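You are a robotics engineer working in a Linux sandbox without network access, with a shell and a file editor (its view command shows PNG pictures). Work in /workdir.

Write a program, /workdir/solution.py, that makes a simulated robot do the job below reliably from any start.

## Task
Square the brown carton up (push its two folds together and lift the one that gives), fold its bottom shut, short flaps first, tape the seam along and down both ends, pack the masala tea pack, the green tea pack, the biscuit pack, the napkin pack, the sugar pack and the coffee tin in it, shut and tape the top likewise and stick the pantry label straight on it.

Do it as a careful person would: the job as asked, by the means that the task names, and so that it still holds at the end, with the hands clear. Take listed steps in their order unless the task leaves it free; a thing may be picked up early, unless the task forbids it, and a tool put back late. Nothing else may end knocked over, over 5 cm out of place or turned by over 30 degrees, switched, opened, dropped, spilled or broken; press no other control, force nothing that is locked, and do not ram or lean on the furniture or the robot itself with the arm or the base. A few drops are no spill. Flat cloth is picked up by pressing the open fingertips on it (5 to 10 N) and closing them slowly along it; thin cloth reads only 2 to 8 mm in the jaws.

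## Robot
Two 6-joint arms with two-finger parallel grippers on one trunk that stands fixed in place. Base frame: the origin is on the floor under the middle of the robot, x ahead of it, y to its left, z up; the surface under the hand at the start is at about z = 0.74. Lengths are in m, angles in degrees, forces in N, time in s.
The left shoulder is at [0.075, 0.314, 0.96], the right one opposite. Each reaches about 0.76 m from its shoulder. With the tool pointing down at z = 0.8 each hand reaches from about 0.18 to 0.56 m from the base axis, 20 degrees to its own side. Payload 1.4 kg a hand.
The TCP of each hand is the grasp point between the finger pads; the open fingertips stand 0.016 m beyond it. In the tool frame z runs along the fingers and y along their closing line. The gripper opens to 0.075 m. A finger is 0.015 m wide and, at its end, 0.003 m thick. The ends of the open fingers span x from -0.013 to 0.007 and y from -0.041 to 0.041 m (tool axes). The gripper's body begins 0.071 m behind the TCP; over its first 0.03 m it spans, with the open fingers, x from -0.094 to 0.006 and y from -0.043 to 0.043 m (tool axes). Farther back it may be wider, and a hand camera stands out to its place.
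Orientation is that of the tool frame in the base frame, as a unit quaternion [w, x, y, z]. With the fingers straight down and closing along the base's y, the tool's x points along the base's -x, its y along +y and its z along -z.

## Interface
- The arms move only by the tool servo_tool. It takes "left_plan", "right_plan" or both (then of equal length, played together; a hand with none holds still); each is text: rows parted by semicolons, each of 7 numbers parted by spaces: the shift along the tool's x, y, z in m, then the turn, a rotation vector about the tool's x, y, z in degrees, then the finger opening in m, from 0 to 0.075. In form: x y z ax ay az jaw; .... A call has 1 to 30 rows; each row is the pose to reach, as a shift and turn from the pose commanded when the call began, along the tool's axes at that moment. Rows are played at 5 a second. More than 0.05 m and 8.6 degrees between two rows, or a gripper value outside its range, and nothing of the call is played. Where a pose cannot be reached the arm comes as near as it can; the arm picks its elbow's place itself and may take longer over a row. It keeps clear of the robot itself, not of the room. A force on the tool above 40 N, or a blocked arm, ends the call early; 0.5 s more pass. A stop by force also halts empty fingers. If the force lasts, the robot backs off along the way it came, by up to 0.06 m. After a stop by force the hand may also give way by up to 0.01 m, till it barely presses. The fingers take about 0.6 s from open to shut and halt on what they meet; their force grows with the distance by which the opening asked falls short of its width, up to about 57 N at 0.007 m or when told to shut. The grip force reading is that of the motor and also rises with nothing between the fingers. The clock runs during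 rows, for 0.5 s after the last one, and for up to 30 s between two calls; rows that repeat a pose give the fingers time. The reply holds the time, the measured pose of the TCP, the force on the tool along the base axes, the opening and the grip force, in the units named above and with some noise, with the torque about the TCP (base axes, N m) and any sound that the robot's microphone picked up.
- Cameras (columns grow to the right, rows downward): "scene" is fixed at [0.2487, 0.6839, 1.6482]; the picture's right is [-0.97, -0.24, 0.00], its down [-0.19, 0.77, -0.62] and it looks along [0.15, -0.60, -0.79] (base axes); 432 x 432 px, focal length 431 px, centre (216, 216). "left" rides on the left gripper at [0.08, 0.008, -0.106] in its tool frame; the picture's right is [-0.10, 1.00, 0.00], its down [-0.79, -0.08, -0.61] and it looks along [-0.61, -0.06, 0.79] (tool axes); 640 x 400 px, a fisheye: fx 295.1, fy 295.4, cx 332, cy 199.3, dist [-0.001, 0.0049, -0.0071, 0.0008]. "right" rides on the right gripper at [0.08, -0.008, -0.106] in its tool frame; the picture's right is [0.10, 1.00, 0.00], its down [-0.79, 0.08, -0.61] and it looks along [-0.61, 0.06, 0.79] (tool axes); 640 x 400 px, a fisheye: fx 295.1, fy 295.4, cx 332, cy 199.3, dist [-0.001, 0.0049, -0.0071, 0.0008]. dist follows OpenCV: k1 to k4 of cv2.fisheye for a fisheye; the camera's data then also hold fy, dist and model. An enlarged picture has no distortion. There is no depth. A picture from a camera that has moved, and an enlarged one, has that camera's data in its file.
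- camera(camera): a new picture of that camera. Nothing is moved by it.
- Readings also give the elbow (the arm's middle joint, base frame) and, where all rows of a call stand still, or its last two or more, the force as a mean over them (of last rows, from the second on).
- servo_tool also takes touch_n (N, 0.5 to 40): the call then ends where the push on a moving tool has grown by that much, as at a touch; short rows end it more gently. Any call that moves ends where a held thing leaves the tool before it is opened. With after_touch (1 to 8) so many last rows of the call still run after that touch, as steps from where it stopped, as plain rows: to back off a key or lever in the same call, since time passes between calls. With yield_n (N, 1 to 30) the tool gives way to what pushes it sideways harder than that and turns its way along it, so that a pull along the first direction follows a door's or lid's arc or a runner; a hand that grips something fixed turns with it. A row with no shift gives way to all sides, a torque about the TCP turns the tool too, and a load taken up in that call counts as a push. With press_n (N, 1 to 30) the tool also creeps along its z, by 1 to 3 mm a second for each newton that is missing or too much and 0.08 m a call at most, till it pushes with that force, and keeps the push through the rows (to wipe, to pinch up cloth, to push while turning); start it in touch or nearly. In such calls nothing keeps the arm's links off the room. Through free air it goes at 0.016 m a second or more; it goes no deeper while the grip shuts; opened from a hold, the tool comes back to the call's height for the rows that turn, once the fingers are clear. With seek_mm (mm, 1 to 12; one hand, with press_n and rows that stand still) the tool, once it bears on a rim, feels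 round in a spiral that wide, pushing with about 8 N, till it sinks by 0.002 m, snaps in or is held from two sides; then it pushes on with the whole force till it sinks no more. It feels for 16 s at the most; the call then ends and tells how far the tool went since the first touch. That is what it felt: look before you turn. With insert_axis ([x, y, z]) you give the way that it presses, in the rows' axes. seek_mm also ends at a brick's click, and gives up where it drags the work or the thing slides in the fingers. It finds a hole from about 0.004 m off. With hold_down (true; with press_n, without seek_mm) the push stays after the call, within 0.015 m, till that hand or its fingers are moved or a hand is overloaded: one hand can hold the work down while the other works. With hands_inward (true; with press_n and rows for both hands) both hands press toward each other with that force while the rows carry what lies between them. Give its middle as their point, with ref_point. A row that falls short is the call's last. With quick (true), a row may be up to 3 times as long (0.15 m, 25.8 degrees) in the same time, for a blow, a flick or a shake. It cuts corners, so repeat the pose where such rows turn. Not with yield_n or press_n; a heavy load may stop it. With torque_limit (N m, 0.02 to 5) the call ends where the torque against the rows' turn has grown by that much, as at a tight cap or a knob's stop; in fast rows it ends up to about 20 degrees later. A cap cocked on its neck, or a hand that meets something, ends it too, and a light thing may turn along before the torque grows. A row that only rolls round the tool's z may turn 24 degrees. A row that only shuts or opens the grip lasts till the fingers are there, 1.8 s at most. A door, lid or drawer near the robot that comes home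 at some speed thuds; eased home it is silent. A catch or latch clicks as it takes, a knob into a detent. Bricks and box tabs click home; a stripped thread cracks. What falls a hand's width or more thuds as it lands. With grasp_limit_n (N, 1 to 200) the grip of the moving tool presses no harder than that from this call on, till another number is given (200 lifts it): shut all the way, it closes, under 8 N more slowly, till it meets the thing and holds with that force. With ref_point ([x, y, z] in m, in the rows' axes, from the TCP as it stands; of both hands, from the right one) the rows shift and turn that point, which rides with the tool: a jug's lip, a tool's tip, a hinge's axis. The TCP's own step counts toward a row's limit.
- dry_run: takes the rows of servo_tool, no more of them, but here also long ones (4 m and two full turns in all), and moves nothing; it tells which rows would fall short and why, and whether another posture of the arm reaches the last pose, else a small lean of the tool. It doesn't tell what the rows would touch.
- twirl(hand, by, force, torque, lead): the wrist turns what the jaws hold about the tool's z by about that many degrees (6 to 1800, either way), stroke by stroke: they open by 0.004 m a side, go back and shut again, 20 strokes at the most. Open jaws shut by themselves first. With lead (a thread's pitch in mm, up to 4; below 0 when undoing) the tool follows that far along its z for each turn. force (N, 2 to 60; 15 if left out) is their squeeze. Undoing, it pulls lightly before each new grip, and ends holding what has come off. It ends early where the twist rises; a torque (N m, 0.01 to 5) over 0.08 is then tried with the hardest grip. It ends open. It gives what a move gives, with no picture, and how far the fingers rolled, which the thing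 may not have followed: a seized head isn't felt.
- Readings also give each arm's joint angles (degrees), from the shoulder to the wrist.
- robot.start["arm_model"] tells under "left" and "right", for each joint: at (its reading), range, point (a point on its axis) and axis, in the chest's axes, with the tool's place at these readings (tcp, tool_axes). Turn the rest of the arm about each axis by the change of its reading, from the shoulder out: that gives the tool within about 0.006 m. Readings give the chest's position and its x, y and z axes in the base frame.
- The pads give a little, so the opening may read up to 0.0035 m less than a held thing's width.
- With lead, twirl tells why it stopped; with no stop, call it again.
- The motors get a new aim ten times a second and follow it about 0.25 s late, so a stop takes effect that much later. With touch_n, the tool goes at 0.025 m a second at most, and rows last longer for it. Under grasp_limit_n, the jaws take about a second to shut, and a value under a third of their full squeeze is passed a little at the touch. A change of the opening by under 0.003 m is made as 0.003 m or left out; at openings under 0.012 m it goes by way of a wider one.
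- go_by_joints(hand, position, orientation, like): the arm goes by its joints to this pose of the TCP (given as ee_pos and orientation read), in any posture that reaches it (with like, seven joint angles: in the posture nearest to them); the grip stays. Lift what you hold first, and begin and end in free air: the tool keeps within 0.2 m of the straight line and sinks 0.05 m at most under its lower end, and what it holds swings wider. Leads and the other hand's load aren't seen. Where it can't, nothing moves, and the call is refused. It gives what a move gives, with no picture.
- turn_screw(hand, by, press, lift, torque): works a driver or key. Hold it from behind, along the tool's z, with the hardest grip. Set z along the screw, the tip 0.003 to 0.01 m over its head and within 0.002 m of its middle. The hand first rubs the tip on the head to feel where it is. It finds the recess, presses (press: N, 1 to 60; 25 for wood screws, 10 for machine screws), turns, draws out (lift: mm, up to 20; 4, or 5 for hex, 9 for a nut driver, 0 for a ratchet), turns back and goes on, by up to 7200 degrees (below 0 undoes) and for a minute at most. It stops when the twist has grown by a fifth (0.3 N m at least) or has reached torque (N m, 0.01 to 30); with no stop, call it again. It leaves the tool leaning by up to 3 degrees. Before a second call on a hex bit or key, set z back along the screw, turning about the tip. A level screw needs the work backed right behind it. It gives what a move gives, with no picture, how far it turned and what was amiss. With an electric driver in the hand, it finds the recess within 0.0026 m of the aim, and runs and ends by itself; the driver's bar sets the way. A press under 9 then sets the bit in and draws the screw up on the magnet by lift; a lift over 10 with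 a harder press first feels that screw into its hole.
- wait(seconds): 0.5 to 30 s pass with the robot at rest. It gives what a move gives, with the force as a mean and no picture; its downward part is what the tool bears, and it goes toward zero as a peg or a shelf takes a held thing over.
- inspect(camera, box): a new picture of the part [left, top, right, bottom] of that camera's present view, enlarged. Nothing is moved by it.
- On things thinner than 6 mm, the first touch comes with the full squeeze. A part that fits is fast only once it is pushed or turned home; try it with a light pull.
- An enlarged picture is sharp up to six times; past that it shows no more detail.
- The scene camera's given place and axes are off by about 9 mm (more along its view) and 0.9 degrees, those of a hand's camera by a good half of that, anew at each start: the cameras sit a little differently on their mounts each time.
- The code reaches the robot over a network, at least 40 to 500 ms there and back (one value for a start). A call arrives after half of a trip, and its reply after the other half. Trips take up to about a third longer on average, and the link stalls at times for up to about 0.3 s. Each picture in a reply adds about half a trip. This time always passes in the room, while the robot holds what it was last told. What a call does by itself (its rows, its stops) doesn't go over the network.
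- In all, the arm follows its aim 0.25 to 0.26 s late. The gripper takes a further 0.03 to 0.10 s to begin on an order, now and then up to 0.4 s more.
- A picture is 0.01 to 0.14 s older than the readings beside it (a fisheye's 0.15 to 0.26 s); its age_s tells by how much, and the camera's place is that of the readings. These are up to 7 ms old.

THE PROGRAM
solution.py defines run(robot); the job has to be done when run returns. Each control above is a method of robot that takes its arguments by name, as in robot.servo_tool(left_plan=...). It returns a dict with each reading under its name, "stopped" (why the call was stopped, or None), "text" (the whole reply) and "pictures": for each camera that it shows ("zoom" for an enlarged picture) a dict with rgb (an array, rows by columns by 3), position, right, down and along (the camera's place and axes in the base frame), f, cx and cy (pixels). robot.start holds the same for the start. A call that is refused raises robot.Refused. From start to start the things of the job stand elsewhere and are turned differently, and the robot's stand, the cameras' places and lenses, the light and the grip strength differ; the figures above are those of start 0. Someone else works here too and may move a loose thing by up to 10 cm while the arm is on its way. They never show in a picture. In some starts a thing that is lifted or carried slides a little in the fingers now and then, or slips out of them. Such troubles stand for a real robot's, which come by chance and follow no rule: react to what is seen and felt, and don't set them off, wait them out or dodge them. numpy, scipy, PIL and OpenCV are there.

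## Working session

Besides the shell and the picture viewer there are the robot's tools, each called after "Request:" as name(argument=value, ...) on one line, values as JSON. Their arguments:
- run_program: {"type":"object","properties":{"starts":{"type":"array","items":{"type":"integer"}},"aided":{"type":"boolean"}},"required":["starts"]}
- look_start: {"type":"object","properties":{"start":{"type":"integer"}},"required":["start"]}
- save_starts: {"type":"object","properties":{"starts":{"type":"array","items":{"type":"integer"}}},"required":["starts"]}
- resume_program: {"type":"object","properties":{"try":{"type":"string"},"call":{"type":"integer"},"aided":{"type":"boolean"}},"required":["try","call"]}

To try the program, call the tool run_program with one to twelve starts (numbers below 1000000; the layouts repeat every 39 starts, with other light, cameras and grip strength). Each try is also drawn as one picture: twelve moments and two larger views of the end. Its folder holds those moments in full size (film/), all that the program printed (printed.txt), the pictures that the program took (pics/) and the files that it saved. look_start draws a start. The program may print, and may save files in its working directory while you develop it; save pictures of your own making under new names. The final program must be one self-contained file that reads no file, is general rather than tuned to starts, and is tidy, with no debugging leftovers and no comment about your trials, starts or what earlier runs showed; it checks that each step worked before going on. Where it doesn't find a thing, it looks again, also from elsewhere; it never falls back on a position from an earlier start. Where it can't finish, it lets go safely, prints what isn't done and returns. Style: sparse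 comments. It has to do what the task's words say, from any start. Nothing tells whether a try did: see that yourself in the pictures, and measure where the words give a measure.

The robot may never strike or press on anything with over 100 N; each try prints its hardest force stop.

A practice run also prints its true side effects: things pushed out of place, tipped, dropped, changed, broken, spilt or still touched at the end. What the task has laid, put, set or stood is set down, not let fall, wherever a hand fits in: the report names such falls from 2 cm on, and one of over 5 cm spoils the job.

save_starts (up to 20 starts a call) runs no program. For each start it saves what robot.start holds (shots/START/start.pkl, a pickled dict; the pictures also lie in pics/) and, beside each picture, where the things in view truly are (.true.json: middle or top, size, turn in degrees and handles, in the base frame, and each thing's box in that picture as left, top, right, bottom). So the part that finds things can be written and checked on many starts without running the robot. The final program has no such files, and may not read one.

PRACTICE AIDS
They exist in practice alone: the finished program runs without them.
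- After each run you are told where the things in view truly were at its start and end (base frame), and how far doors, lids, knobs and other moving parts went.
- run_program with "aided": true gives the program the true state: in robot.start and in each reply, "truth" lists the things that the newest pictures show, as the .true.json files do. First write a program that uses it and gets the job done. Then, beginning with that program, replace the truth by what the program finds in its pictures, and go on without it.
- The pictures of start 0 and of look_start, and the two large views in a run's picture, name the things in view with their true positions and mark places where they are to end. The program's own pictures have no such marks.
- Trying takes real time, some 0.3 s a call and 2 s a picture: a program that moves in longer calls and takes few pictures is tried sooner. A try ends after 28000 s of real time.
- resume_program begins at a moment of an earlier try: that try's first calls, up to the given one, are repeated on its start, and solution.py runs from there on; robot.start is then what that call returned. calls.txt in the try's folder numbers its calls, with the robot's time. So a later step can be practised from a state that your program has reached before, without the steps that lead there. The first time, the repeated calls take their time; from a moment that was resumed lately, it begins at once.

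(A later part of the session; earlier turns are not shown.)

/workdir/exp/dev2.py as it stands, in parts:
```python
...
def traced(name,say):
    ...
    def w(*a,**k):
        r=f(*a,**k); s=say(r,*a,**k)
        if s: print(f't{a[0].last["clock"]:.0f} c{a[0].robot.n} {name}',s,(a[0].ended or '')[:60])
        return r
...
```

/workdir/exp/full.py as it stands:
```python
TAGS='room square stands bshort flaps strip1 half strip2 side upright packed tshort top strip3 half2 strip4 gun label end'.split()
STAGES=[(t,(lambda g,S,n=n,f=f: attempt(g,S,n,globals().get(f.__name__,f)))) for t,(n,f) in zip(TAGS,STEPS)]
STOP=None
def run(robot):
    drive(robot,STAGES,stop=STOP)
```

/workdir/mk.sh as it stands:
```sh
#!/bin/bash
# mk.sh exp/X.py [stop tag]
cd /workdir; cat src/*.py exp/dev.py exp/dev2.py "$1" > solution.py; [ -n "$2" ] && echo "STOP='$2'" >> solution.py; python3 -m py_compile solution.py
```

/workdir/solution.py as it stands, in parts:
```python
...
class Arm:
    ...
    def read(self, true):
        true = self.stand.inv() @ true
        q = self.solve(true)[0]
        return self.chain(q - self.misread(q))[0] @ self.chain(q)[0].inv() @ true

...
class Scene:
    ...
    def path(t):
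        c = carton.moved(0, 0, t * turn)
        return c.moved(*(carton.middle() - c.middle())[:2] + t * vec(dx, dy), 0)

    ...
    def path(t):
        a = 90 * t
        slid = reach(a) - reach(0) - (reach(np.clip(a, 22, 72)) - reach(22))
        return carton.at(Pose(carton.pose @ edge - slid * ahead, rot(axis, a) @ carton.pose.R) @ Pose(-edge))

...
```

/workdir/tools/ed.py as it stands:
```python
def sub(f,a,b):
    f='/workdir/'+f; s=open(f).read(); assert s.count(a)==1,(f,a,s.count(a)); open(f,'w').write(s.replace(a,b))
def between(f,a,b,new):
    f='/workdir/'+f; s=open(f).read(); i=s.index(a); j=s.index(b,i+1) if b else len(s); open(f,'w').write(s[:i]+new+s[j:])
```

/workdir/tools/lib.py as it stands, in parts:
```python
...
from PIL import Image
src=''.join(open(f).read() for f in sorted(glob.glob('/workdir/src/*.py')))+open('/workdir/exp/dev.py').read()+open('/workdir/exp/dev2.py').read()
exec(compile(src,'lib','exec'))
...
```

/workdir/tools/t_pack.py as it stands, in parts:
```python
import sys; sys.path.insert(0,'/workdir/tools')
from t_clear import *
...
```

```bash
cd /workdir && grep -v "^  \|see_good\|see_carton" runs/108_start105/log.txt | cut -c1-220; cat src/k_tape.py
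```

```text
resume (np.float64(0.00019999999999997797), '106_start105', 'upright')
t1313 c554 pick mas left (0, 0.0, 0) True w 0.0451 inhand [4, 3, 14] believed [-3, 0, 14] 
t1322 c559 put mas True [0.29, 0.28, 0.76] err [9, -5] 0.0 
t1333 c565 pick mas left (30, -0.021, 0) True w 0.0455 inhand [-20, 10, 23] believed [-23, 0, 25] 
t1359 c577 stow mas True mas in[25, -77] h-1 yaw-0 tilt0 
t1401 c597 pick gre left (30, -0.021, 0) True w 0.0451 inhand [-12, 6, 21] believed [-21, 0, 25] 
t1422 c607 stow gre True mas in[62, -78] h-1 yaw1 tilt0 | gre in[-22, -78] h-1 yaw1 tilt0 
t1466 c627 pick bis left (10, 0.0, 0) True w 0.0389 inhand [1, 8, 8] believed [-6, 0, 9] 
t1477 c632 put bis True [0.52, 0.16, 0.755] err [8, -11] -1.0 
t1494 c639 pick bis left (30, -0.021, 0) True w 0.0385 inhand [-23, -9, 21] believed [-25, 0, 21] 
t1516 c650 stow bis True mas in[62, -78] h-1 yaw0 tilt0 | gre in[-59, -80] h-1 yaw2 tilt0 | bis in[3, -80] h-1 yaw1 tilt0 
t1545 c661 pick nap left (-1, 0.026, 0) True w 0.044 inhand [19, 6, 14] believed [24, 0, 13] 
t1569 c671 stow nap True mas in[62, -78] h-1 yaw0 tilt0 | gre unseen | bis in[3, -79] h-1 yaw1 tilt0 | nap in[24, 42] h-1 yaw0 tilt0 
t1613 c692 pick sug left (40, 0.0, 0) True w 0.0425 inhand [-11, -6, 15] believed [-8, 0, 11] 
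t1622 c698 put sug True [0.55, 0.07, 0.757] err [5, 9] -5.0 
t1628 c700 pick sug left (-4, 0.005, 0) False w 0.0751 inhand [8, 9, 77] believed None 
t1639 c707 pick sug left (-10, 0.0, 0) True w 0.0414 inhand [-11, 8, 13] believed [-3, 0, 13] 
t1647 c712 put sug True [0.54, 0.05, 0.757] err [7, -9] -1.0 
t1649 c715 pick sug left (-1, 0.011, 0) False w 0.0751 inhand [0, 4, 67] believed None 
t1661 c722 pick sug left (-4, 0.005, 0) True w 0.0414 inhand [0, -3, -3] believed [1, 0, 15] 
t1683 c731 stow sug True mas in[62, -78] h-1 yaw-0 tilt0 | gre unseen | bis in[3, -80] h-1 yaw1 tilt0 | nap unseen | sug in[-23, 18] h-2 yaw1 tilt4 
t1726 c752 pick cof left (-2, 0, 0) True w 0.0477 inhand [2, 10, 14] believed [-6, 0, 13] 
t1747 c763 stow cof True mas in[61, -79] h-1 yaw-0 tilt0 | gre unseen | bis in[2, -80] h-1 yaw1 tilt0 | nap in[46, 53] h-1 yaw22 tilt0 | sug in[-60, 18] h-2 yaw1 tilt4 | cof in[-1, 16] h-4 yaw36 tilt0 
[packed call 768 t=1759 real 306]


ROLLER, GUN_WEIGHT = vec(0.1045, -0.058, 0), (vec(-0.01, -0.015, 0), 4.2)
GUN_BALLS = np.array([(0, 0, 0, 0.056), (0.06, -0.04, 0, 0.034), (0.1045, -0.058, 0.015, 0.015), (0.1045, -0.058, -0.015, 0.015),
                      (-0.12, -0.027, 0, 0.018), (-0.175, -0.027, 0, 0.018)])
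GUN_TAPE = [GUN[0], drum(0.012, -0.024, 0.024, ROLLER), np.array([(*p, z) for p in ((0.047, 0.025), (0.094, -0.064)) for z in (-0.024, 0.024)])]
GUN_JAW, TAPED_AT = 0.06, flat((0.01, 0, 7), 0)


def gun_grip(lean, way, along, aside=0):
    """The hand's pose in the gun's frame, across the handle."""
    return Pose([along, -0.027, 0.0004 * aside - 0.008], rot(X, -aside) @ frame(vec(sind(lean), 0, -cosd(lean)), y=way * Y))


TAPING, HANGING = gun_grip(25, -1, -0.083), gun_grip(22, -1, -0.075)
TURNING = [gun_grip(20, 1, -0.115)] + [gun_grip(lean, 1, -0.145, aside) for aside in (0, 12, 24) for lean in (20, 30, 40)]


def gun_reach(rig, grip, *poses):
    return rig.arm['right'].margin(*[(pose @ grip).shifted(up * Z) for pose in poses for up in (0, 0.09)])


def search_gun(rig, scene):
    scene.gun = scene.sure('tape gun', find_gun(look_round(rig, scene, (2, 4, 5, 6), ['right']), scene.boxes('gun')))


def see_gun(rig, scene):
    """Looks at the gun from where the right hand is. True if it is about where it was thought to be."""
    old = scene.gun
    pose, quality = find_gun(Sight(rig, [rig.look('right')]), near=old)
    if quality < 0.6 or np.linalg.norm(pose.p - old.p) > 0.025:
        search_gun(rig, scene)
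        return False
    scene.gun = pose
    return True


def grasp_gun(rig, scene, grip):
    """Shuts the right hand on the gun's handle. False if the gun was not there."""
    rig.travel('right', (scene.gun @ grip).shifted(0.085 * Z), scene.boxes(), jaw=OPEN)
    if not see_gun(rig, scene) or gun_reach(rig, grip, scene.gun) < 2.5:
        return False
    at, scene.gun_home = scene.gun @ grip, scene.gun_home or scene.gun
    rig.move(right=(at.shifted(0.045 * Z), GUN_JAW), speed=0.1)
    rig.move(right=at.shifted(rig.settle('right', at.shifted(0.045 * Z), within=0.003)), speed=0.06)
    if not rig.ended and rig.pose('right').p[2] < at.p[2] + 0.009:
        rig.settle('right', at)
        rig.move(right=[0.0] * 4, grasp_limit_n=200)
        if 0.017 < rig.width('right') < 0.034:
            return True
    rig.move(right=[GUN_JAW, GUN_JAW, at.shifted(0.085 * Z)], speed=0.1)
    return False


def release_gun(rig, scene, pose):
    rig.load['right'], rig.weight['right'], scene.gun = None, None, pose
    rig.move(right=[GUN_JAW] * 3 + [(rig.cmd['right'].shifted(0.085 * Z), OPEN)], speed=0.08)


def slide_gun(rig, scene, goal, askew=8):
    """Draws and turns the gun on the table."""
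    for _ in range(6):
        if np.linalg.norm(scene.gun.p - goal.p) < 0.02 and angle(scene.gun.R, goal.R) < askew:
            return
        grip = max(TURNING, key=lambda grip: min(gun_reach(rig, grip, scene.gun, goal), 8))
        if grasp_gun(rig, scene, grip):
            path = [scene.gun.toward(goal, t) @ grip for t in np.linspace(0, 1, 5)]
            rig.move(right=[rig.arm['right'].braced(p, [(p.p, -1.5 * Z)]) for p in path] + path[-1:], speed=0.06, spin=25)
            release_gun(rig, scene, goal)
            see_gun(rig, scene)
    raise Failed('the tape gun could not be turned')


def plan_gun_rest(rig, scene):
    """The nearest pose in which the gun can be taken for taping."""
    options, boxes = [], scene.boxes('gun')
    grips = [grip for grip in TURNING if gun_reach(rig, grip, scene.gun) > 5] or TURNING
    for turn, dx, dy in itertools.product(range(0, 71, 5), np.arange(-0.21, 0.04, 0.03), np.arange(-0.03, 0.16, 0.03)):
        pose = Pose(scene.gun.p + (dx, dy, 0), rot(Z, turn) @ scene.gun.R)
        reach = gun_reach(rig, TAPING, pose)
        if reach > 6 and pose.p[1] < max(scene.gun.p[1] + 0.01, -0.38):
            reach = min(reach, max(gun_reach(rig, grip, pose) for grip in grips) + 5)
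            swept = [np.c_[scene.gun.toward(pose, t) @ GUN_BALLS[:, :3], GUN_BALLS[:, 3]] for t in (0.5, 1)]
            room = min(gap(swept[0], boxes) + 0.015, gap(swept[1], boxes), rig.clearance('right', pose @ TAPING, boxes, OPEN))
            options.append((min(reach, 20) + 2 * min(reach, 11) + 1000 * min(room, 0.025) - turn / 10 - 100 * math.hypot(dx, dy), pose))
    if not options:
        raise Failed('the tape gun is out of reach')
    return max(options, key=lambda o: o[0])[1]


def hold_gun(rig, scene, grip):
    scene.grip = grip
    rig.load['right'] = np.c_[grip.inv() @ GUN_BALLS[:, :3], GUN_BALLS[:, 3]]
    rig.weight['right'] = grip.inv() @ GUN_WEIGHT[0], GUN_WEIGHT[1]


def has_gun(rig):
    return rig.width('right') > 0.017


def watch_gun(rig, scene, slide=0.007):
    """Looks from the right hand how the gun lies in the fingers. False if it has slid or turned in them."""
    view, old = rig.look('right'), scene.grip
    held = view.pose @ rig.mount['right'].inv()

    def grip(x):
        return gun_grip(x[0], -1, x[1]).shifted(x[2] * Z)

    fit = Fit([Patch(view, rig.grey['right'], held @ (0.03 * X), 0.1, 200)], lambda p: np.clip((p.tint[..., 0] - 0.17) / 0.1, -1, 1 - p.like('card')),
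              lambda x: [held @ grip(x).inv() @ part for part in GUN], list(itertools.product(range(-8, 53, 10), np.arange(-0.18, -0.065, 0.01), [0])),
              (4, 0.005, 0.003), lambda x: 0.003 * (((x[0] - 22) / 10) ** 2 + (x[2] / 0.006) ** 2))
    if fit.quality > 0.6:
        hold_gun(rig, scene, grip(fit.x))
    print('watch',np.round(fit.x*(1,1000,1000)),round(fit.quality,2))
    return has_gun(rig) and abs(scene.grip.p[0] - old.p[0]) < slide and angle(scene.grip.R, old.R) < 10


def take_gun(rig, scene):
    for _ in range(5):
        if gun_reach(rig, TAPING, scene.gun) < 6:
            slide_gun(rig, scene, plan_gun_rest(rig, scene))
        if grasp_gun(rig, scene, TAPING):
            scene.holster, scene.gun = scene.gun, None
            hold_gun(rig, scene, TAPING)
            rig.move(right=(scene.holster @ TAPING).shifted(0.06 * Z), speed=0.06)
            if has_gun(rig):
                return
            release_gun(rig, scene, scene.holster)
    raise Failed('the tape gun could not be taken')


def put_gun(rig, scene):
    watch_gun(rig, scene)
    for _ in range(3):
        if has_gun(rig):
            rig.travel('right', (scene.holster @ scene.grip).shifted(0.06 * Z), scene.boxes(), speed=0.08, spin=20)
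        if not has_gun(rig):
            release_gun(rig, scene, None)
            return search_gun(rig, scene)
        if watch_gun(rig, scene, 0.015):
            break
    at = scene.holster @ Pose(scene.grip.p, min(scene.grip.R, HANGING.R, key=lambda R: R[0, 2]))
    rig.move(right=at.shifted(0.015 * Z), speed=0.05, spin=20)
    trim = rig.settle('right', at.shifted(0.015 * Z), within=0.004)
    rig.weight['right'] = None
    rig.move(right=[at.shifted(trim * (1, 1, 0) + up * Z) for up in (0.025, 0.012, 0.002)], speed=0.04); gs(rig,scene,'down',at)
    release_gun(rig, scene, scene.holster)


def gun_over(carton, along, up, lean):
    """The gun's pose with its roller this far along the seam and above the rim, leaning ahead by this angle."""
    ahead = carton.pose.R[:, 1]
    x, y = -cosd(lean) * Z - sind(lean) * ahead, sind(lean) * Z - cosd(lean) * ahead
    R = np.column_stack([x, y, cross(x, y)])
    return Pose(carton.pose @ vec(0, along, up) - R @ ROLLER, R)


def find_grip(sight, held, grip):
    """The hand's pose in the gun's frame, from the outline of the roll, the tape and the roller."""
    def moved(x):
        return grip @ Pose(x[:3], from_rotvec(np.radians(x[3:])))

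    def shape(x):
        gun = held @ moved(x).inv()
        return [gun @ part for part in GUN_TAPE]

    patches = [Patch(v, sight.grey[v.hand], held @ grip.inv() @ vec(0.03, -0.02, 0), 0.14, 256) for v in sight.views]
    spread = vec(0.012, 0.003, 0.006, 2, 8, 2)
    fit = Fit(patches, lambda p: p.like('red', 'orange') - p.like('grey') * (1 - p.dark), shape,
              [vec(0, 0, 0, 0, a, 0) for a in (-10, 0, 10)], spread / 2, lambda x: 0.002 * np.sum((x / spread) ** 2))
    return moved(fit.x), fit.quality


def see_grip(rig, scene):
    held, grip = rig.pose('right'), scene.grip
    rig.travel('left', vantage(rig, 'left', held @ grip.inv() @ np.vstack(GUN_TAPE), scene.boxes()), scene.boxes(), jaw=OPEN)
    sight = Sight(rig, [rig.look(h) for h in HANDS])
    seen, quality = find_grip(sight, held, grip)
    print('grip',seen,round(quality,2),'true',grip_truth(rig))
    return seen if quality > 0.6 else None


def hold_flaps(rig, scene):
    """The left hand presses both long flaps shut, a finger on each, and so holds the carton on the table."""
    carton = scene.carton
    R = carton.pose.R @ rot(X, -45) @ frame(-Z, x=Y)

    def at(up, force):
        point = carton.pose @ vec(0, 0.075, up)
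        return rig.arm['left'].braced(Pose(point - R @ vec(0.007, 0, 0.016), R), [(point, force * Z)])

    rig.travel('left', at(0.085, 0), scene.boxes(), jaw=OPEN)
    rig.settle('left', at(0.085, 0), within=0.003)
    firm = 12 if min(carton.flaps.values()) < 80 else 4
    rig.move(left=[at(0.045, firm / 6), at(0.02, firm * 2 / 3), at(0.003, 12), (at(0.003, 13), 0.045)], speed=0.05)
    return rig.pose('left').p[2] < at(0.016, 0).p[2]


def lift_off(rig, scene):
    if np.linalg.norm(rig.pose('left').p - scene.carton.pose.p) < 0.13:
        rig.move(left=[rig.pose('left'), rig.pose('left').shifted(scene.carton.pose.R @ vec(0, 0.03, 0.05))], speed=0.06)
        rest(rig, scene, 'left')


def lay_strip(rig, scene, grip):
    """Rolls tape up the right wall and along the seam, and dips the gun beyond the far end, where its blade cuts."""
    carton, trim = scene.carton, np.zeros(3)
    wall, top, ahead = -LONG / 2 - 0.0137, 0.016, carton.pose.R[:, 1]

    def at(along, up, lean, force=0 * Z):
        gun = gun_over(carton, along, up, lean).shifted(carton.pose.R @ trim)
        return rig.arm['right'].braced(gun @ grip, [(gun @ ROLLER, force)])

    def roller():
        return carton.pose.inv() @ (rig.pose('right') @ grip.inv() @ ROLLER)

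    def go(*way, free):
        rig.move(right=[at(*w) for w in way], speed=0.04)
        trim[:] += 0.7 * (vec(0, *way[-1][:2]) - roller()) * free
        gs(rig,scene,f'{np.round(1000*roller()).astype(int).tolist()}',grip,'gun.txt')
        if rig.ended or np.abs(trim).max() > 0.05:
            rig.move(right=[rig.pose('right'), rig.pose('right').shifted(0.06 * Z)], speed=0.06)
            raise Failed('the tape gun was held up')

    rig.travel('right', at(wall - 0.05, -0.055, -32), scene.boxes(), speed=0.08, spin=20)
    if not watch_gun(rig, scene):
        return False
    go((wall - 0.03, -0.055, -32), free=(1, 1, 1))
    go((wall - 0.014, -0.055, -32), free=(1, 1, 1))
    go((wall, -0.055, -32, -ahead), free=(1, 0, 1))
    go((wall, -0.055, -32, -7 * ahead), free=(1, 0, 1))
    against_wall = roller()[1]
    go((wall, -0.035, -31, -7 * ahead), free=(1, 0, 0))
    for up in np.arange(-0.015, 0.06, 0.008):
        go((wall, up, -28, -6 * ahead), free=(1, 0, 0))
        if roller()[1] > against_wall + 0.008 and roller()[2] > 0:
            break
    trim[2] = roller()[2] - top + 0.003
    go((roller()[1], top, -22, 4 * Z), (-0.10, top, -15, 8 * Z), free=(1, 0, 0))
    go((-0.07, top, -12, 8 * Z), free=(1, 1, 0))
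    go((-0.035, top, -10, 8 * Z), free=(1, 1, 0))
    carton.flaps.update(near=90, far=90)
    lift_off(rig, scene)
    for along in (0.0, 0.035, 0.07, 0.1):
        go((along, top, -8, 8 * Z), free=(1, 1, 0))
    rig.heard = ''
    go((0.115, top, -8, 4 * Z), (0.13, top, -8, Z), (0.143, 0, -10), (0.15, -0.012, -10), free=0)
    for up in (-0.02, -0.035):
        if 'snap' not in rig.heard:
            go((0.165, up, -10), free=0)
    rig.move(right=[at(0.17, 0.05, -8), at(0.12, 0.07, -8)], speed=0.06); gs(rig,scene,'cut',grip)
    return True


def strip_holds(rig, scene):
    """Looks whether the flaps are shut, with tape along the seam and down the right wall."""
    carton = see_carton(rig, scene, flaps=('near', 'far'))
    tail = np.linspace((0, 0, -0.008), (0, 0, -0.036), 10) - (LONG + CARD) / 2 * Y
    out, along = carton.hinge('right')[1], taped(scene.sight, carton, SEAM, Z)
    rig.travel('right', vantage(rig, 'right', carton.pose @ np.vstack([tail - 0.05 * X, tail + 0.05 * X]), scene.boxes(), out), scene.boxes())
    down = taped(Sight(rig, [rig.look('right')]), carton, tail, out); print('taped', along, down)
    if min(carton.flaps['near'], carton.flaps['far']) < 70 or along < 0.88 or down < 0.75:
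        return False
    carton.flaps.update(near=90, far=90)
    return True


def tape_once(rig, scene):
    """Takes the gun, lays a strip and puts the gun down again. False if it did not come to that."""
    take_gun(rig, scene)
    try:
        rig.travel('right', gun_over(scene.carton, -0.23, 0.03, -25) @ HANGING, scene.boxes(), speed=0.08, spin=20); gs(rig,scene,'shown',HANGING)
        grip = watch_gun(rig, scene, 0.022) and see_grip(rig, scene)
        return grip and hold_flaps(rig, scene) and lay_strip(rig, scene, grip)
    finally:
        lift_off(rig, scene)
        put_gun(rig, scene)


def tape_end(rig, scene):
    for _ in range(4):
        bring(rig, scene, scene.bench @ TAPED_AT, near=0.025, askew=8)
        if not tape_once(rig, scene):
            see_carton(rig, scene, flaps=('near', 'far'))
        elif strip_holds(rig, scene):
            return
    raise Failed('the tape does not hold')


def half_turn(rig, scene):
    bring(rig, scene, scene.bench @ TAPED_AT @ flat((0, 0, 180), 0))
    scene.carton = scene.carton.renamed()


def return_gun(rig, scene):
    slide_gun(rig, scene, scene.gun_home, 12)
```

```bash
cd /workdir && cat >> exp/dev2.py <<'E'
def _safe(f):
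    def w(*a,**k):
        try: return f(*a,**k)
        except (KeyError,IndexError,ValueError,TypeError): return 'n/a'
    return w
for _n in ('scene_errors','grip_truth','good_in','ls','gs','rp'): globals()[_n]=_safe(globals()[_n])
E
python3 - <<'E'
import sys; sys.path.insert(0,'/workdir/tools')
from ed import *
sub('/workdir/exp/dev2.py',"r=f(*a,**k); s=say(r,*a,**k)","r=f(*a,**k); s=_safe(say)(r,*a,**k)")
E
./mk.sh exp/full.py && python3 -c "import ast;ast.parse(open('solution.py').read())"
```

```text
Traceback (most recent call last):
  File "<stdin>", line 3, in <module>
  File "/workdir/tools/ed.py", line 2, in sub
    f='/workdir/'+f; s=open(f).read(); assert s.count(a)==1,(f,a,s.count(a)); open(f,'w').write(s.replace(a,b))
                       ~~~~^^^
FileNotFoundError: [Errno 2] No such file or directory: '/workdir//workdir/exp/dev2.py'
```

Request:
run_program(starts=[120,121,126,130,131,132,140,141], aided=true)

```text
start 120: the program ran to its end; ended at 2280 s after 1011 calls; force stops 0; side effects: none; picture: runs/109_start120/film.png
truly, at the start (base frame, m): brown carton middle [0.328, -0.017, 0.742], turned -93.0 degrees; masala tea pack middle [0.519, 0.28, 0.76], turned -1.0 degrees; brown carton inside top [0.284, -0.015, 0.828], turned -93.0 degrees; green tea pack middle [0.282, 0.382, 0.76], turned -158.0 degrees; biscuit pack middle [0.582, -0.032, 0.755], turned -87.0 degrees; napkin pack middle [0.407, 0.25, 0.753], turned 154.0 degrees; sugar pack middle [0.286, 0.231, 0.757], turned 143.0 degrees; coffee tin middle [0.544, 0.103, 0.76], turned 125.0 degrees; pantry label middle [0.687, -0.228, 0.815], turned -55.0 degrees; brown carton back wall middle [0.321, -0.187, 0.752], turned to 178.0 degrees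 (shut 90.0, open 0.0); brown carton back bottom flap middle [0.227, -0.182, 0.752], turned to 0.0 degrees (shut 90.0, open 0.0); brown carton left wall middle [0.33, 0.023, 0.749], turned to 2.0 degrees (shut 90.0, open 0.0); brown carton front bottom flap middle [0.235, -0.013, 0.742], turned to 0.0 degrees (shut 90.0, open 0.0); brown carton back top flap middle [0.414, -0.191, 0.752], turned to 0.0 degrees (shut 90.0, open 0.0); brown carton front top flap middle [0.422, -0.021, 0.742], turned to 0.0 degrees (shut 90.0, open 0.0); brown carton left bottom flap middle [0.24, 0.027, 0.749], turned to 0.0 degrees (shut 90.0, open 0.0)
truly, at the end (base frame, m): brown carton middle [0.448, -0.028, 0.792], turned -87.0 degrees; pantry label middle [0.403, -0.037, 0.845], turned 3.0 degrees; red tape gun middle [0.445, -0.388, 0.769], turned 13.0 degrees; brown carton right wall middle [0.368, -0.16, 0.792], turned to 89.7 degrees (shut 90.0, open 0.0); brown carton right top flap middle [0.366, -0.117, 0.839], turned to 89.9 degrees (shut 90.0, open 0.0); brown carton left wall middle [0.353, 0.093, 0.792], turned to 89.7 degrees (shut 90.0, open 0.0); brown carton right bottom flap middle [0.366, -0.117, 0.745], turned to 89.7 degrees (shut 90.0, open 0.0); brown carton left top flap middle [0.356, 0.05, 0.839], turned to 89.9 degrees (shut 90.0, open 0.0)
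truly, parts that move: brown carton back wall turns from 90 (shut) to 0 (open) degrees: 178 at the start, 45 to 178 on the way, 90.3 at the end; brown carton back bottom flap turns from 90 (shut) to 0 (open) degrees: 0 at the start, -13.5 to 90.4 on the way, 90 at the end; brown carton left wall turns from 90 (shut) to 0 (open) degrees: 2 at the start, 2 to 135 on the way, 89.7 at the end; brown carton front bottom flap turns from 90 (shut) to 0 (open) degrees: 0 at the start, -0.1 to 90.3 on the way, 90 at the end; brown carton back top flap turns from 90 (shut) to 0 (open) degrees: 0 at the start, -9.7 to 90.3 on the way, 89.9 at the end; brown carton front top flap turns from 90 (shut) to 0 (open) degrees: 0 at the start, -0.4 to 90.3 on the way, 90.2 at the end; brown carton left bottom flap turns from 90 (shut) to 0 (open) degrees: 0 at the start, 0 to 150.1 on the way, 89.7 at the end; brown carton left top flap turns from 90 (shut) to 0 (open) degrees: 0 at the start, 0 to 123.4 on the way, 89.9 at the end
ok end

start 121: the program ran to its end; ended at 2684 s after 1490 calls; force stops 0; side effects: none; picture: runs/109_start121/film.png
truly, at the start (base frame, m): brown carton middle [0.42, -0.099, 0.742], turned -70.0 degrees; masala tea pack middle [0.657, -0.043, 0.76], turned -82.0 degrees; brown carton inside top [0.378, -0.114, 0.828], turned -70.0 degrees; green tea pack middle [0.527, 0.278, 0.76], turned -101.0 degrees; biscuit pack middle [0.684, 0.202, 0.755], turned -77.0 degrees; napkin pack middle [0.399, 0.156, 0.753], turned 115.0 degrees; sugar pack middle [0.583, 0.088, 0.757], turned -120.0 degrees; coffee tin middle [0.419, 0.261, 0.76], turned 1.0 degrees; pantry label middle [0.799, -0.334, 0.815], turned -98.0 degrees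; brown carton left bottom flap middle [0.321, -0.092, 0.749], turned to 0.0 degrees (shut 90.0, open 0.0); brown carton front bottom flap middle [0.332, -0.131, 0.742], turned to 0.0 degrees (shut 90.0, open 0.0); brown carton left wall middle [0.406, -0.061, 0.749], turned to 2.0 degrees (shut 90.0, open 0.0); brown carton back bottom flap middle [0.39, -0.291, 0.752], turned to 0.0 degrees (shut 90.0, open 0.0); brown carton left top flap middle [0.49, -0.03, 0.749], turned to 0.0 degrees (shut 90.0, open 0.0); brown carton front top flap middle [0.508, -0.066, 0.742], turned to 0.0 degrees (shut 90.0, open 0.0); brown carton back wall middle [0.479, -0.258, 0.752], turned to 178.0 degrees (shut 90.0, open 0.0)
truly, at the end (base frame, m): brown carton middle [0.368, -0.057, 0.742], turned -87.0 degrees; masala tea pack middle [0.657, -0.043, 0.76], turned -82.0 degrees; brown carton inside top [0.324, -0.06, 0.828], turned -87.0 degrees; green tea pack middle [0.527, 0.278, 0.76], turned -101.0 degrees; biscuit pack middle [0.684, 0.202, 0.755], turned -77.0 degrees; napkin pack middle [0.399, 0.156, 0.753], turned 115.0 degrees; sugar pack middle [0.583, 0.088, 0.757], turned -120.0 degrees; coffee tin middle [0.419, 0.261, 0.76], turned 1.0 degrees; pantry label middle [0.799, -0.334, 0.815], turned -98.0 degrees; brown carton right bottom flap middle [0.291, -0.272, 0.745], turned to -0.0 degrees (shut 90.0, open 0.0); brown carton right wall middle [0.381, -0.267, 0.745], turned to 2.0 degrees (shut 90.0, open 0.0); brown carton back bottom flap middle [0.285, -0.232, 0.752], turned to 0.0 degrees (shut 90.0, open 0.0); fuse carrier middle [0.393, 0.7, 0.765], turned 180.0 degrees; brown carton back wall middle [0.378, -0.227, 0.752], turned to 178.0 degrees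 (shut 90.0, open 0.0); parts board middle [0.393, 0.7, 0.757], turned -90.0 degrees; red tape gun middle [0.545, -0.538, 0.769], turned 5.0 degrees
truly, parts that move: brown carton left bottom flap turns from 90 (shut) to 0 (open) degrees: 0 at the start, 0 to 0 on the way, 0 at the end; brown carton front bottom flap turns from 90 (shut) to 0 (open) degrees: 0 at the start, 0 to 0.1 on the way, 0.1 at the end; brown carton left wall turns from 90 (shut) to 0 (open) degrees: 2 at the start, 2 to 2 on the way, 2 at the end; brown carton back bottom flap turns from 90 (shut) to 0 (open) degrees: 0 at the start, 0 to 0 on the way, 0 at the end; brown carton left top flap turns from 90 (shut) to 0 (open) degrees: 0 at the start, 0 to 0 on the way, 0 at the end; brown carton front top flap turns from 90 (shut) to 0 (open) degrees: 0 at the start, 0 to 0 on the way, 0 at the end; brown carton back wall turns from 90 (shut) to 0 (open) degrees: 178 at the start, 178 to 178 on the way, 178 at the end; brown carton back top flap turns from 90 (shut) to 0 (open) degrees: 0 at the start, 0 to 0 on the way, 0 at the end
FAILED room Failed('no room could be made for the carton')

start 126: the program ran to its end; ended at 2500 s after 1094 calls; force stops 0; side effects: none; picture: runs/109_start126/film.png
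truly, at the start (base frame, m): brown carton middle [0.267, -0.063, 0.742], turned -86.0 degrees; masala tea pack middle [0.397, 0.137, 0.76], turned -7.0 degrees; brown carton inside top [0.223, -0.067, 0.828], turned -86.0 degrees; green tea pack middle [0.26, 0.286, 0.76], turned 85.0 degrees; biscuit pack middle [0.516, 0.257, 0.755], turned -78.0 degrees; napkin pack middle [0.491, 0.026, 0.753], turned 175.0 degrees; sugar pack middle [0.391, 0.209, 0.757], turned -176.0 degrees; coffee tin middle [0.527, -0.095, 0.76], turned -60.0 degrees; pantry label middle [0.534, -0.308, 0.815], turned -85.0 degrees; brown carton front top flap middle [0.361, -0.056, 0.742], turned to 0.0 degrees (shut 90.0, open 0.0); brown carton left top flap middle [0.354, -0.017, 0.749], turned to 0.0 degrees (shut 90.0, open 0.0); brown carton left wall middle [0.264, -0.023, 0.749], turned to 2.0 degrees (shut 90.0, open 0.0); brown carton back top flap middle [0.374, -0.226, 0.752], turned to 0.0 degrees (shut 90.0, open 0.0); brown carton back wall middle [0.28, -0.233, 0.752], turned to 178.0 degrees (shut 90.0, open 0.0); brown carton right top flap middle [0.373, -0.266, 0.745], turned to -0.0 degrees (shut 90.0, open 0.0); brown carton right wall middle [0.283, -0.273, 0.745], turned to 2.0 degrees (shut 90.0, open 0.0)
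truly, at the end (base frame, m): brown carton middle [0.461, -0.018, 0.792], turned -86.0 degrees; pantry label middle [0.534, -0.308, 0.815], turned -85.0 degrees; red tape gun middle [0.419, -0.3, 0.789], turned 117.0 degrees; label feeder middle [0.56, -0.306, 0.777], turned -85.0 degrees; brown carton right wall middle [0.384, -0.15, 0.792], turned to 90.7 degrees (shut 90.0, open 0.0); parts board middle [0.243, 0.75, 0.757], turned -90.0 degrees; brown carton right top flap middle [0.382, -0.107, 0.839], turned to 89.9 degrees (shut 90.0, open 0.0); cover plate middle [0.403, 0.745, 0.753], turned -90.0 degrees; brown carton left wall middle [0.365, 0.103, 0.792], turned to 90.7 degrees (shut 90.0, open 0.0); brown carton right bottom flap middle [0.381, -0.107, 0.745], turned to 89.7 degrees (shut 90.0, open 0.0); brown carton left top flap middle [0.368, 0.06, 0.839], turned to 89.8 degrees (shut 90.0, open 0.0)
truly, parts that move: brown carton front top flap turns from 90 (shut) to 0 (open) degrees: 0 at the start, -0.7 to 90.3 on the way, 90.1 at the end; brown carton left top flap turns from 90 (shut) to 0 (open) degrees: 0 at the start, 0 to 126.2 on the way, 89.8 at the end; brown carton left wall turns from 90 (shut) to 0 (open) degrees: 2 at the start, 2 to 105.8 on the way, 90.7 at the end; brown carton back top flap turns from 90 (shut) to 0 (open) degrees: 0 at the start, -9.4 to 90.3 on the way, 90.1 at the end; brown carton back wall turns from 90 (shut) to 0 (open) degrees: 178 at the start, 45 to 178 on the way, 89.3 at the end; brown carton right top flap turns from 90 (shut) to 0 (open) degrees: -0 at the start, -0 to 140.9 on the way, 89.9 at the end; brown carton right wall turns from 90 (shut) to 0 (open) degrees: 2 at the start, 2 to 135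 on the way, 90.7 at the end; brown carton right bottom flap turns from 90 (shut) to 0 (open) degrees: -0 at the start, -0 to 148.5 on the way, 89.7 at the end
FAILED strip4 Failed('the tape gun could not be taken')

start 130: the program ran to its end; ended at 2712 s after 1103 calls; force stops 0; side effects: none; picture: runs/109_start130/film.png
truly, at the start (base frame, m): brown carton middle [0.455, -0.083, 0.742], turned -84.0 degrees; masala tea pack middle [0.703, 0.291, 0.76], turned -98.0 degrees; brown carton inside top [0.411, -0.088, 0.828], turned -84.0 degrees; green tea pack middle [0.384, 0.272, 0.76], turned 132.0 degrees; biscuit pack middle [0.489, 0.191, 0.755], turned -109.0 degrees; napkin pack middle [0.495, 0.339, 0.753], turned -122.0 degrees; sugar pack middle [0.613, 0.148, 0.757], turned 62.0 degrees; coffee tin middle [0.669, 0.035, 0.76], turned 151.0 degrees; pantry label middle [0.773, -0.291, 0.815], turned -87.0 degrees; brown carton back bottom flap middle [0.381, -0.262, 0.752], turned to 0.0 degrees (shut 90.0, open 0.0); brown carton front bottom flap middle [0.362, -0.093, 0.742], turned to 0.0 degrees (shut 90.0, open 0.0); brown carton left bottom flap middle [0.361, -0.053, 0.749], turned to 0.0 degrees (shut 90.0, open 0.0); brown carton back wall middle [0.474, -0.252, 0.752], turned to 178.0 degrees (shut 90.0, open 0.0); brown carton right bottom flap middle [0.389, -0.302, 0.745], turned to -0.0 degrees (shut 90.0, open 0.0); brown carton left wall middle [0.45, -0.043, 0.749], turned to 2.0 degrees (shut 90.0, open 0.0); brown carton right wall middle [0.479, -0.292, 0.745], turned to 2.0 degrees (shut 90.0, open 0.0)
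truly, at the end (base frame, m): brown carton middle [0.5, -0.021, 0.792], turned -84.0 degrees; biscuit pack middle [0.406, 0.05, 0.762], turned -84.0 degrees; napkin pack middle [0.358, -0.072, 0.76], turned -83.0 degrees; sugar pack middle [0.474, -0.048, 0.763], turned 95.0 degrees; coffee tin middle [0.415, -0.043, 0.764], turned -136.0 degrees; pantry label middle [0.458, -0.033, 0.845], turned 6.0 degrees; red tape gun middle [0.517, -0.462, 0.769], turned 29.0 degrees; brown carton right wall middle [0.425, -0.156, 0.792], turned to 89.7 degrees (shut 90.0, open 0.0); parts board middle [0.393, 0.75, 0.757], turned -90.0 degrees; brown carton right top flap middle [0.421, -0.113, 0.839], turned to 89.9 degrees (shut 90.0, open 0.0); brown carton left wall middle [0.401, 0.097, 0.792], turned to 89.7 degrees (shut 90.0, open 0.0); brown carton right bottom flap middle [0.421, -0.113, 0.745], turned to 89.7 degrees (shut 90.0, open 0.0)
truly, parts that move: brown carton back bottom flap turns from 90 (shut) to 0 (open) degrees: 0 at the start, -10.7 to 90.3 on the way, 90 at the end; brown carton front bottom flap turns from 90 (shut) to 0 (open) degrees: 0 at the start, -1.4 to 90.3 on the way, 90 at the end; brown carton left bottom flap turns from 90 (shut) to 0 (open) degrees: 0 at the start, 0 to 149.9 on the way, 89.7 at the end; brown carton back wall turns from 90 (shut) to 0 (open) degrees: 178 at the start, 45 to 178 on the way, 90.3 at the end; brown carton right bottom flap turns from 90 (shut) to 0 (open) degrees: -0 at the start, -0 to 146.7 on the way, 89.7 at the end; brown carton left wall turns from 90 (shut) to 0 (open) degrees: 2 at the start, 2 to 135 on the way, 89.7 at the end; brown carton right wall turns from 90 (shut) to 0 (open) degrees: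 2 at the start, 2 to 135 on the way, 89.7 at the end; brown carton left top flap turns from 90 (shut) to 0 (open) degrees: 0 at the start, 0 to 122.5 on the way, 89.9 at the end
ok end

start 131: the program ran to its end; ended at 1477 s after 660 calls; force stops 0; side effects: none; picture: runs/109_start131/film.png
truly, at the start (base frame, m): brown carton middle [0.431, -0.153, 0.742], turned -90.0 degrees; masala tea pack middle [0.431, 0.099, 0.76], turned -131.0 degrees; brown carton inside top [0.387, -0.153, 0.828], turned -90.0 degrees; green tea pack middle [0.251, 0.258, 0.76], turned -149.0 degrees; biscuit pack middle [0.354, 0.212, 0.755], turned 80.0 degrees; napkin pack middle [0.561, 0.27, 0.753], turned 152.0 degrees; sugar pack middle [0.61, 0.129, 0.757], turned 112.0 degrees; coffee tin middle [0.458, 0.271, 0.76], turned 141.0 degrees; pantry label middle [0.653, -0.341, 0.815], turned -76.0 degrees; brown carton left bottom flap middle [0.341, -0.112, 0.749], turned to 0.0 degrees (shut 90.0, open 0.0); brown carton front bottom flap middle [0.337, -0.153, 0.742], turned to 0.0 degrees (shut 90.0, open 0.0); brown carton left wall middle [0.431, -0.113, 0.749], turned to 2.0 degrees (shut 90.0, open 0.0); brown carton back bottom flap middle [0.336, -0.322, 0.752], turned to 0.0 degrees (shut 90.0, open 0.0); brown carton left top flap middle [0.521, -0.114, 0.749], turned to 0.0 degrees (shut 90.0, open 0.0); brown carton front top flap middle [0.525, -0.154, 0.742], turned to 0.0 degrees (shut 90.0, open 0.0); brown carton back wall middle [0.43, -0.323, 0.752], turned to 178.0 degrees (shut 90.0, open 0.0)
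truly, at the end (base frame, m): brown carton middle [0.457, -0.024, 0.876], turned 94.0 degrees; masala tea pack middle [0.492, 0.168, 0.76], turned 150.0 degrees; brown carton inside top [0.37, -0.03, 0.921], turned 94.0 degrees; green tea pack middle [0.251, 0.258, 0.76], turned -149.0 degrees; biscuit pack middle [0.353, 0.211, 0.755], turned 0.0 degrees; napkin pack middle [0.561, 0.27, 0.753], turned 152.0 degrees; sugar pack middle [0.61, 0.129, 0.757], turned 112.0 degrees; coffee tin middle [0.458, 0.271, 0.76], turned 141.0 degrees; pantry label middle [0.653, -0.341, 0.815], turned -76.0 degrees; red tape gun middle [0.422, -0.441, 0.789], turned 102.0 degrees; fuse carrier middle [0.293, 0.7, 0.765], turned 180.0 degrees; brown carton left wall middle [0.379, -0.157, 0.876], turned to 89.9 degrees (shut 90.0, open 0.0); parts board middle [0.293, 0.7, 0.757], turned -90.0 degrees; brown carton left bottom flap middle [0.376, -0.114, 0.922], turned to 91.0 degrees (shut 90.0, open 0.0); cover plate middle [0.453, 0.695, 0.753], turned -90.0 degrees; brown carton left top flap middle [0.379, -0.156, 0.787], turned to 0.7 degrees (shut 90.0, open 0.0)
truly, parts that move: brown carton left bottom flap turns from 90 (shut) to 0 (open) degrees: 0 at the start, 0 to 149.7 on the way, 91 at the end; brown carton front bottom flap turns from 90 (shut) to 0 (open) degrees: 0 at the start, 0 to 90.3 on the way, 90.2 at the end; brown carton left wall turns from 90 (shut) to 0 (open) degrees: 2 at the start, 2 to 102.1 on the way, 89.9 at the end; brown carton back bottom flap turns from 90 (shut) to 0 (open) degrees: 0 at the start, -14.8 to 90.3 on the way, 90.2 at the end; brown carton left top flap turns from 90 (shut) to 0 (open) degrees: 0 at the start, 0 to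 1.4 on the way, 0.7 at the end; brown carton front top flap turns from 90 (shut) to 0 (open) degrees: 0 at the start, -1.1 to 1.4 on the way, 1.4 at the end; brown carton back wall turns from 90 (shut) to 0 (open) degrees: 178 at the start, 45 to 178 on the way, 90.1 at the end; brown carton right bottom flap turns from 90 (shut) to 0 (open) degrees: -0 at the start, -0 to 147.8 on the way, 90 at the end
FAILED strip2 Failed('the tape gun could not be taken')

start 132: the program ran to its end; ended at 835 s after 361 calls; force stops 0; side effects: none; picture: runs/109_start132/film.png
truly, at the start (base frame, m): brown carton middle [0.36, 0.033, 0.742], turned -81.0 degrees; masala tea pack middle [0.467, 0.22, 0.76], turned 15.0 degrees; brown carton inside top [0.316, 0.026, 0.828], turned -81.0 degrees; green tea pack middle [0.282, 0.297, 0.76], turned -121.0 degrees; biscuit pack middle [0.562, 0.074, 0.755], turned -89.0 degrees; napkin pack middle [0.374, 0.374, 0.753], turned -96.0 degrees; sugar pack middle [0.589, 0.287, 0.757], turned 135.0 degrees; coffee tin middle [0.477, 0.315, 0.76], turned -147.0 degrees; pantry label middle [0.633, -0.195, 0.815], turned -90.0 degrees; brown carton front bottom flap middle [0.268, 0.018, 0.742], turned to 0.0 degrees (shut 90.0, open 0.0); brown carton left bottom flap middle [0.265, 0.058, 0.749], turned to 0.0 degrees (shut 90.0, open 0.0); brown carton back bottom flap middle [0.294, -0.15, 0.752], turned to 0.0 degrees (shut 90.0, open 0.0); brown carton left wall middle [0.354, 0.072, 0.749], turned to 2.0 degrees (shut 90.0, open 0.0); brown carton back wall middle [0.387, -0.135, 0.752], turned to 178.0 degrees (shut 90.0, open 0.0); brown carton front top flap middle [0.453, 0.047, 0.742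], turned to 0.0 degrees (shut 90.0, open 0.0); brown carton left top flap middle [0.443, 0.086, 0.749], turned to 0.0 degrees (shut 90.0, open 0.0)
truly, at the end (base frame, m): brown carton middle [0.268, -0.047, 0.876], turned -82.0 degrees; masala tea pack middle [0.515, 0.23, 0.76], turned -6.0 degrees; green tea pack middle [0.282, 0.297, 0.76], turned -121.0 degrees; biscuit pack middle [0.588, 0.111, 0.755], turned -59.0 degrees; napkin pack middle [0.374, 0.374, 0.753], turned -96.0 degrees; sugar pack middle [0.589, 0.287, 0.757], turned 135.0 degrees; coffee tin middle [0.477, 0.315, 0.76], turned -147.0 degrees; pantry label middle [0.633, -0.195, 0.815], turned -90.0 degrees; brown carton front bottom flap middle [0.302, -0.042, 0.953], turned to 53.4 degrees (shut 90.0, open 0.0); brown carton right bottom flap middle [0.364, -0.117, 0.923], turned to 90.3 degrees (shut 90.0, open 0.0); brown carton back bottom flap middle [0.405, -0.027, 0.953], turned to 53.4 degrees (shut 90.0, open 0.0); brown carton left bottom flap middle [0.343, 0.049, 0.923], turned to 90.4 degrees (shut 90.0, open 0.0); brown carton left wall middle [0.337, 0.091, 0.876], turned to 90.3 degrees (shut 90.0, open 0.0); brown carton right wall middle [0.371, -0.16, 0.876], turned to 90.3 degrees (shut 90.0, open 0.0); brown carton back wall middle [0.44, -0.022, 0.876], turned to 89.7 degrees (shut 90.0, open 0.0); brown carton front top flap middle [0.267, -0.047, 0.783], turned to -0.3 degrees (shut 90.0, open 0.0)
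truly, parts that move: brown carton front bottom flap turns from 90 (shut) to 0 (open) degrees: 0 at the start, 0 to 90.3 on the way, 53.4 at the end; brown carton left bottom flap turns from 90 (shut) to 0 (open) degrees: 0 at the start, 0 to 148.6 on the way, 90.4 at the end; brown carton back bottom flap turns from 90 (shut) to 0 (open) degrees: 0 at the start, -13 to 90.3 on the way, 53.4 at the end; brown carton left wall turns from 90 (shut) to 0 (open) degrees: 2 at the start, 2 to 135 on the way, 90.3 at the end; brown carton back wall turns from 90 (shut) to 0 (open) degrees: 178 at the start, 45 to 178 on the way, 89.7 at the end; brown carton front top flap turns from 90 (shut) to 0 (open) degrees: 0 at the start, -0.4 to 1.4 on the way, -0.3 at the end; brown carton left top flap turns from 90 (shut) to 0 (open) degrees: 0 at the start, 0 to 4.4 on the way, 0.9 at the end; brown carton back top flap turns from 90 (shut) to 0 (open) degrees: 0 at the start, 0 to 2.8 on the way, 1.1 at the end
FAILED strip1 Failed('the tape gun is out of reach')

start 140: the program ran to its end; ended at 3022 s after 1165 calls; force stops 0; side effects: none; picture: runs/109_start140/film.png
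truly, at the start (base frame, m): masala tea pack middle [0.346, 0.197, 0.76], turned 155.0 degrees; brown carton inside top [0.438, -0.02, 0.828], turned -90.0 degrees; green tea pack middle [0.371, 0.332, 0.76], turned 99.0 degrees; biscuit pack middle [0.624, 0.366, 0.755], turned 90.0 degrees; napkin pack middle [0.485, 0.316, 0.753], turned 85.0 degrees; sugar pack middle [0.689, 0.019, 0.757], turned -178.0 degrees; coffee tin middle [0.692, 0.127, 0.76], turned -135.0 degrees; pantry label middle [0.733, -0.245, 0.815], turned -90.0 degrees; brown carton left bottom flap middle [0.393, 0.02, 0.749], turned to 0.0 degrees (shut 90.0, open 0.0); brown carton left wall middle [0.483, 0.02, 0.749], turned to 2.0 degrees (shut 90.0, open 0.0); brown carton front bottom flap middle [0.389, -0.02, 0.742], turned to 0.0 degrees (shut 90.0, open 0.0); red tape gun middle [0.502, -0.441, 0.769], turned 10.0 degrees; brown carton right bottom flap middle [0.393, -0.23, 0.745], turned to -0.0 degrees (shut 90.0, open 0.0); brown carton back bottom flap middle [0.389, -0.19, 0.752], turned to 0.0 degrees (shut 90.0, open 0.0); brown carton left top flap middle [0.573, 0.02, 0.749], turned to 0.0 degrees (shut 90.0, open 0.0); brown carton back wall middle [0.483, -0.19, 0.752], turned to 178.0 degrees (shut 90.0, open 0.0)
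truly, at the end (base frame, m): brown carton middle [0.494, -0.022, 0.792], turned -85.0 degrees; pantry label middle [0.454, -0.04, 0.845], turned 5.0 degrees; red tape gun middle [0.516, -0.451, 0.769], turned 10.0 degrees; brown carton right wall middle [0.418, -0.158, 0.792], turned to 88.9 degrees (shut 90.0, open 0.0); brown carton right top flap middle [0.414, -0.115, 0.839], turned to 90.0 degrees (shut 90.0, open 0.0); parts board middle [0.393, 0.8, 0.757], turned -90.0 degrees; brown carton left wall middle [0.396, 0.095, 0.792], turned to 88.9 degrees (shut 90.0, open 0.0); brown carton right bottom flap middle [0.414, -0.115, 0.745], turned to 89.7 degrees (shut 90.0, open 0.0)
truly, parts that move: brown carton left bottom flap turns from 90 (shut) to 0 (open) degrees: 0 at the start, 0 to 149.8 on the way, 89.7 at the end; brown carton left wall turns from 90 (shut) to 0 (open) degrees: 2 at the start, 2 to 135 on the way, 88.9 at the end; brown carton front bottom flap turns from 90 (shut) to 0 (open) degrees: 0 at the start, -2.2 to 90.3 on the way, 90 at the end; brown carton right bottom flap turns from 90 (shut) to 0 (open) degrees: -0 at the start, -0 to 146.7 on the way, 89.7 at the end; brown carton back bottom flap turns from 90 (shut) to 0 (open) degrees: 0 at the start, -13.7 to 90.3 on the way, 90 at the end; brown carton left top flap turns from 90 (shut) to 0 (open) degrees: 0 at the start, 0 to 126.2 on the way, 90 at the end; brown carton back wall turns from 90 (shut) to 0 (open) degrees: 178 at the start, 45 to 178 on the way, 91.1 at the end; brown carton front top flap turns from 90 (shut) to 0 (open) degrees: 0 at the start, -0.3 to 90.3 on the way, 90.2 at the end
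ok end

start 141: the program ran to its end; ended at 1702 s after 688 calls; force stops 0; side effects: st biscuits on the floor; picture: runs/109_start141/film.png
truly, at the start (base frame, m): brown carton middle [0.343, -0.019, 0.742], turned -72.0 degrees; masala tea pack middle [0.524, 0.109, 0.76], turned 108.0 degrees; brown carton inside top [0.301, -0.033, 0.828], turned -72.0 degrees; green tea pack middle [0.384, 0.315, 0.76], turned 129.0 degrees; biscuit pack middle [0.606, -0.008, 0.755], turned -105.0 degrees; napkin pack middle [0.601, 0.271, 0.753], turned -141.0 degrees; sugar pack middle [0.379, 0.2, 0.757], turned -163.0 degrees; coffee tin middle [0.475, 0.212, 0.76], turned -48.0 degrees; pantry label middle [0.663, -0.252, 0.815], turned -84.0 degrees; brown carton left bottom flap middle [0.245, -0.008, 0.749], turned to 0.0 degrees (shut 90.0, open 0.0); brown carton front bottom flap middle [0.254, -0.048, 0.742], turned to 0.0 degrees (shut 90.0, open 0.0); brown carton left top flap middle [0.417, 0.046, 0.749], turned to 0.0 degrees (shut 90.0, open 0.0); brown carton left wall middle [0.331, 0.019, 0.749], turned to 2.0 degrees (shut 90.0, open 0.0); brown carton back bottom flap middle [0.305, -0.21, 0.752], turned to 0.0 degrees (shut 90.0, open 0.0); brown carton front top flap middle [0.433, 0.009, 0.742], turned to 0.0 degrees (shut 90.0, open 0.0); brown carton back wall middle [0.395, -0.181, 0.752], turned to 178.0 degrees (shut 90.0, open 0.0)
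truly, at the end (base frame, m): brown carton middle [0.253, -0.112, 0.793], turned 93.0 degrees; masala tea pack middle [0.406, -0.191, 0.767], turned 92.0 degrees; brown carton inside top [0.34, -0.107, 0.748], turned 93.0 degrees; green tea pack middle [0.289, -0.193, 0.767], turned 92.0 degrees; biscuit pack middle [0.146, 0.251, 0.015], turned -37.0 degrees; napkin pack middle [0.601, 0.271, 0.753], turned -141.0 degrees; sugar pack middle [0.31, 0.266, 0.757], turned -164.0 degrees; coffee tin middle [0.475, 0.212, 0.76], turned -48.0 degrees; pantry label middle [0.663, -0.252, 0.815], turned -84.0 degrees; brown carton front top flap middle [0.254, -0.112, 0.886], turned to 1.0 degrees (shut 90.0, open 0.0); brown carton left top flap middle [0.348, -0.236, 0.882], turned to 0.8 degrees (shut 90.0, open 0.0); brown carton right top flap middle [0.333, 0.016, 0.882], turned to 0.1 degrees (shut 90.0, open 0.0); brown carton back top flap middle [0.428, -0.109, 0.886], turned to -1.4 degrees (shut 90.0, open 0.0); brown carton left wall middle [0.347, -0.237, 0.792], turned to 92.1 degrees (shut 90.0, open 0.0); brown carton right wall middle [0.333, 0.016, 0.792], turned to 92.1 degrees (shut 90.0, open 0.0); brown carton front bottom flap middle [0.296, -0.11, 0.742], turned to 90.0 degrees (shut 90.0, open 0.0)
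truly, parts that move: brown carton left bottom flap turns from 90 (shut) to 0 (open) degrees: 0 at the start, 0 to 148.7 on the way, 89.8 at the end; brown carton front bottom flap turns from 90 (shut) to 0 (open) degrees: 0 at the start, 0 to 90.3 on the way, 90 at the end; brown carton left top flap turns from 90 (shut) to 0 (open) degrees: 0 at the start, 0 to 3.2 on the way, 0.8 at the end; brown carton left wall turns from 90 (shut) to 0 (open) degrees: 2 at the start, 2 to 135 on the way, 92.1 at the end; brown carton back bottom flap turns from 90 (shut) to 0 (open) degrees: 0 at the start, -14.6 to 90.3 on the way, 90 at the end; brown carton front top flap turns from 90 (shut) to 0 (open) degrees: 0 at the start, -0.3 to 2.1 on the way, 1 at the end; brown carton back wall turns from 90 (shut) to 0 (open) degrees: 178 at the start, 45 to 178 on the way, 87.9 at the end; brown carton back top flap turns from 90 (shut) to 0 (open) degrees: 0 at the start, -9.2 to 2.5 on the way, -1.4 at the end
FAILED packed Failed('the biscuit pack is out of reach')
```

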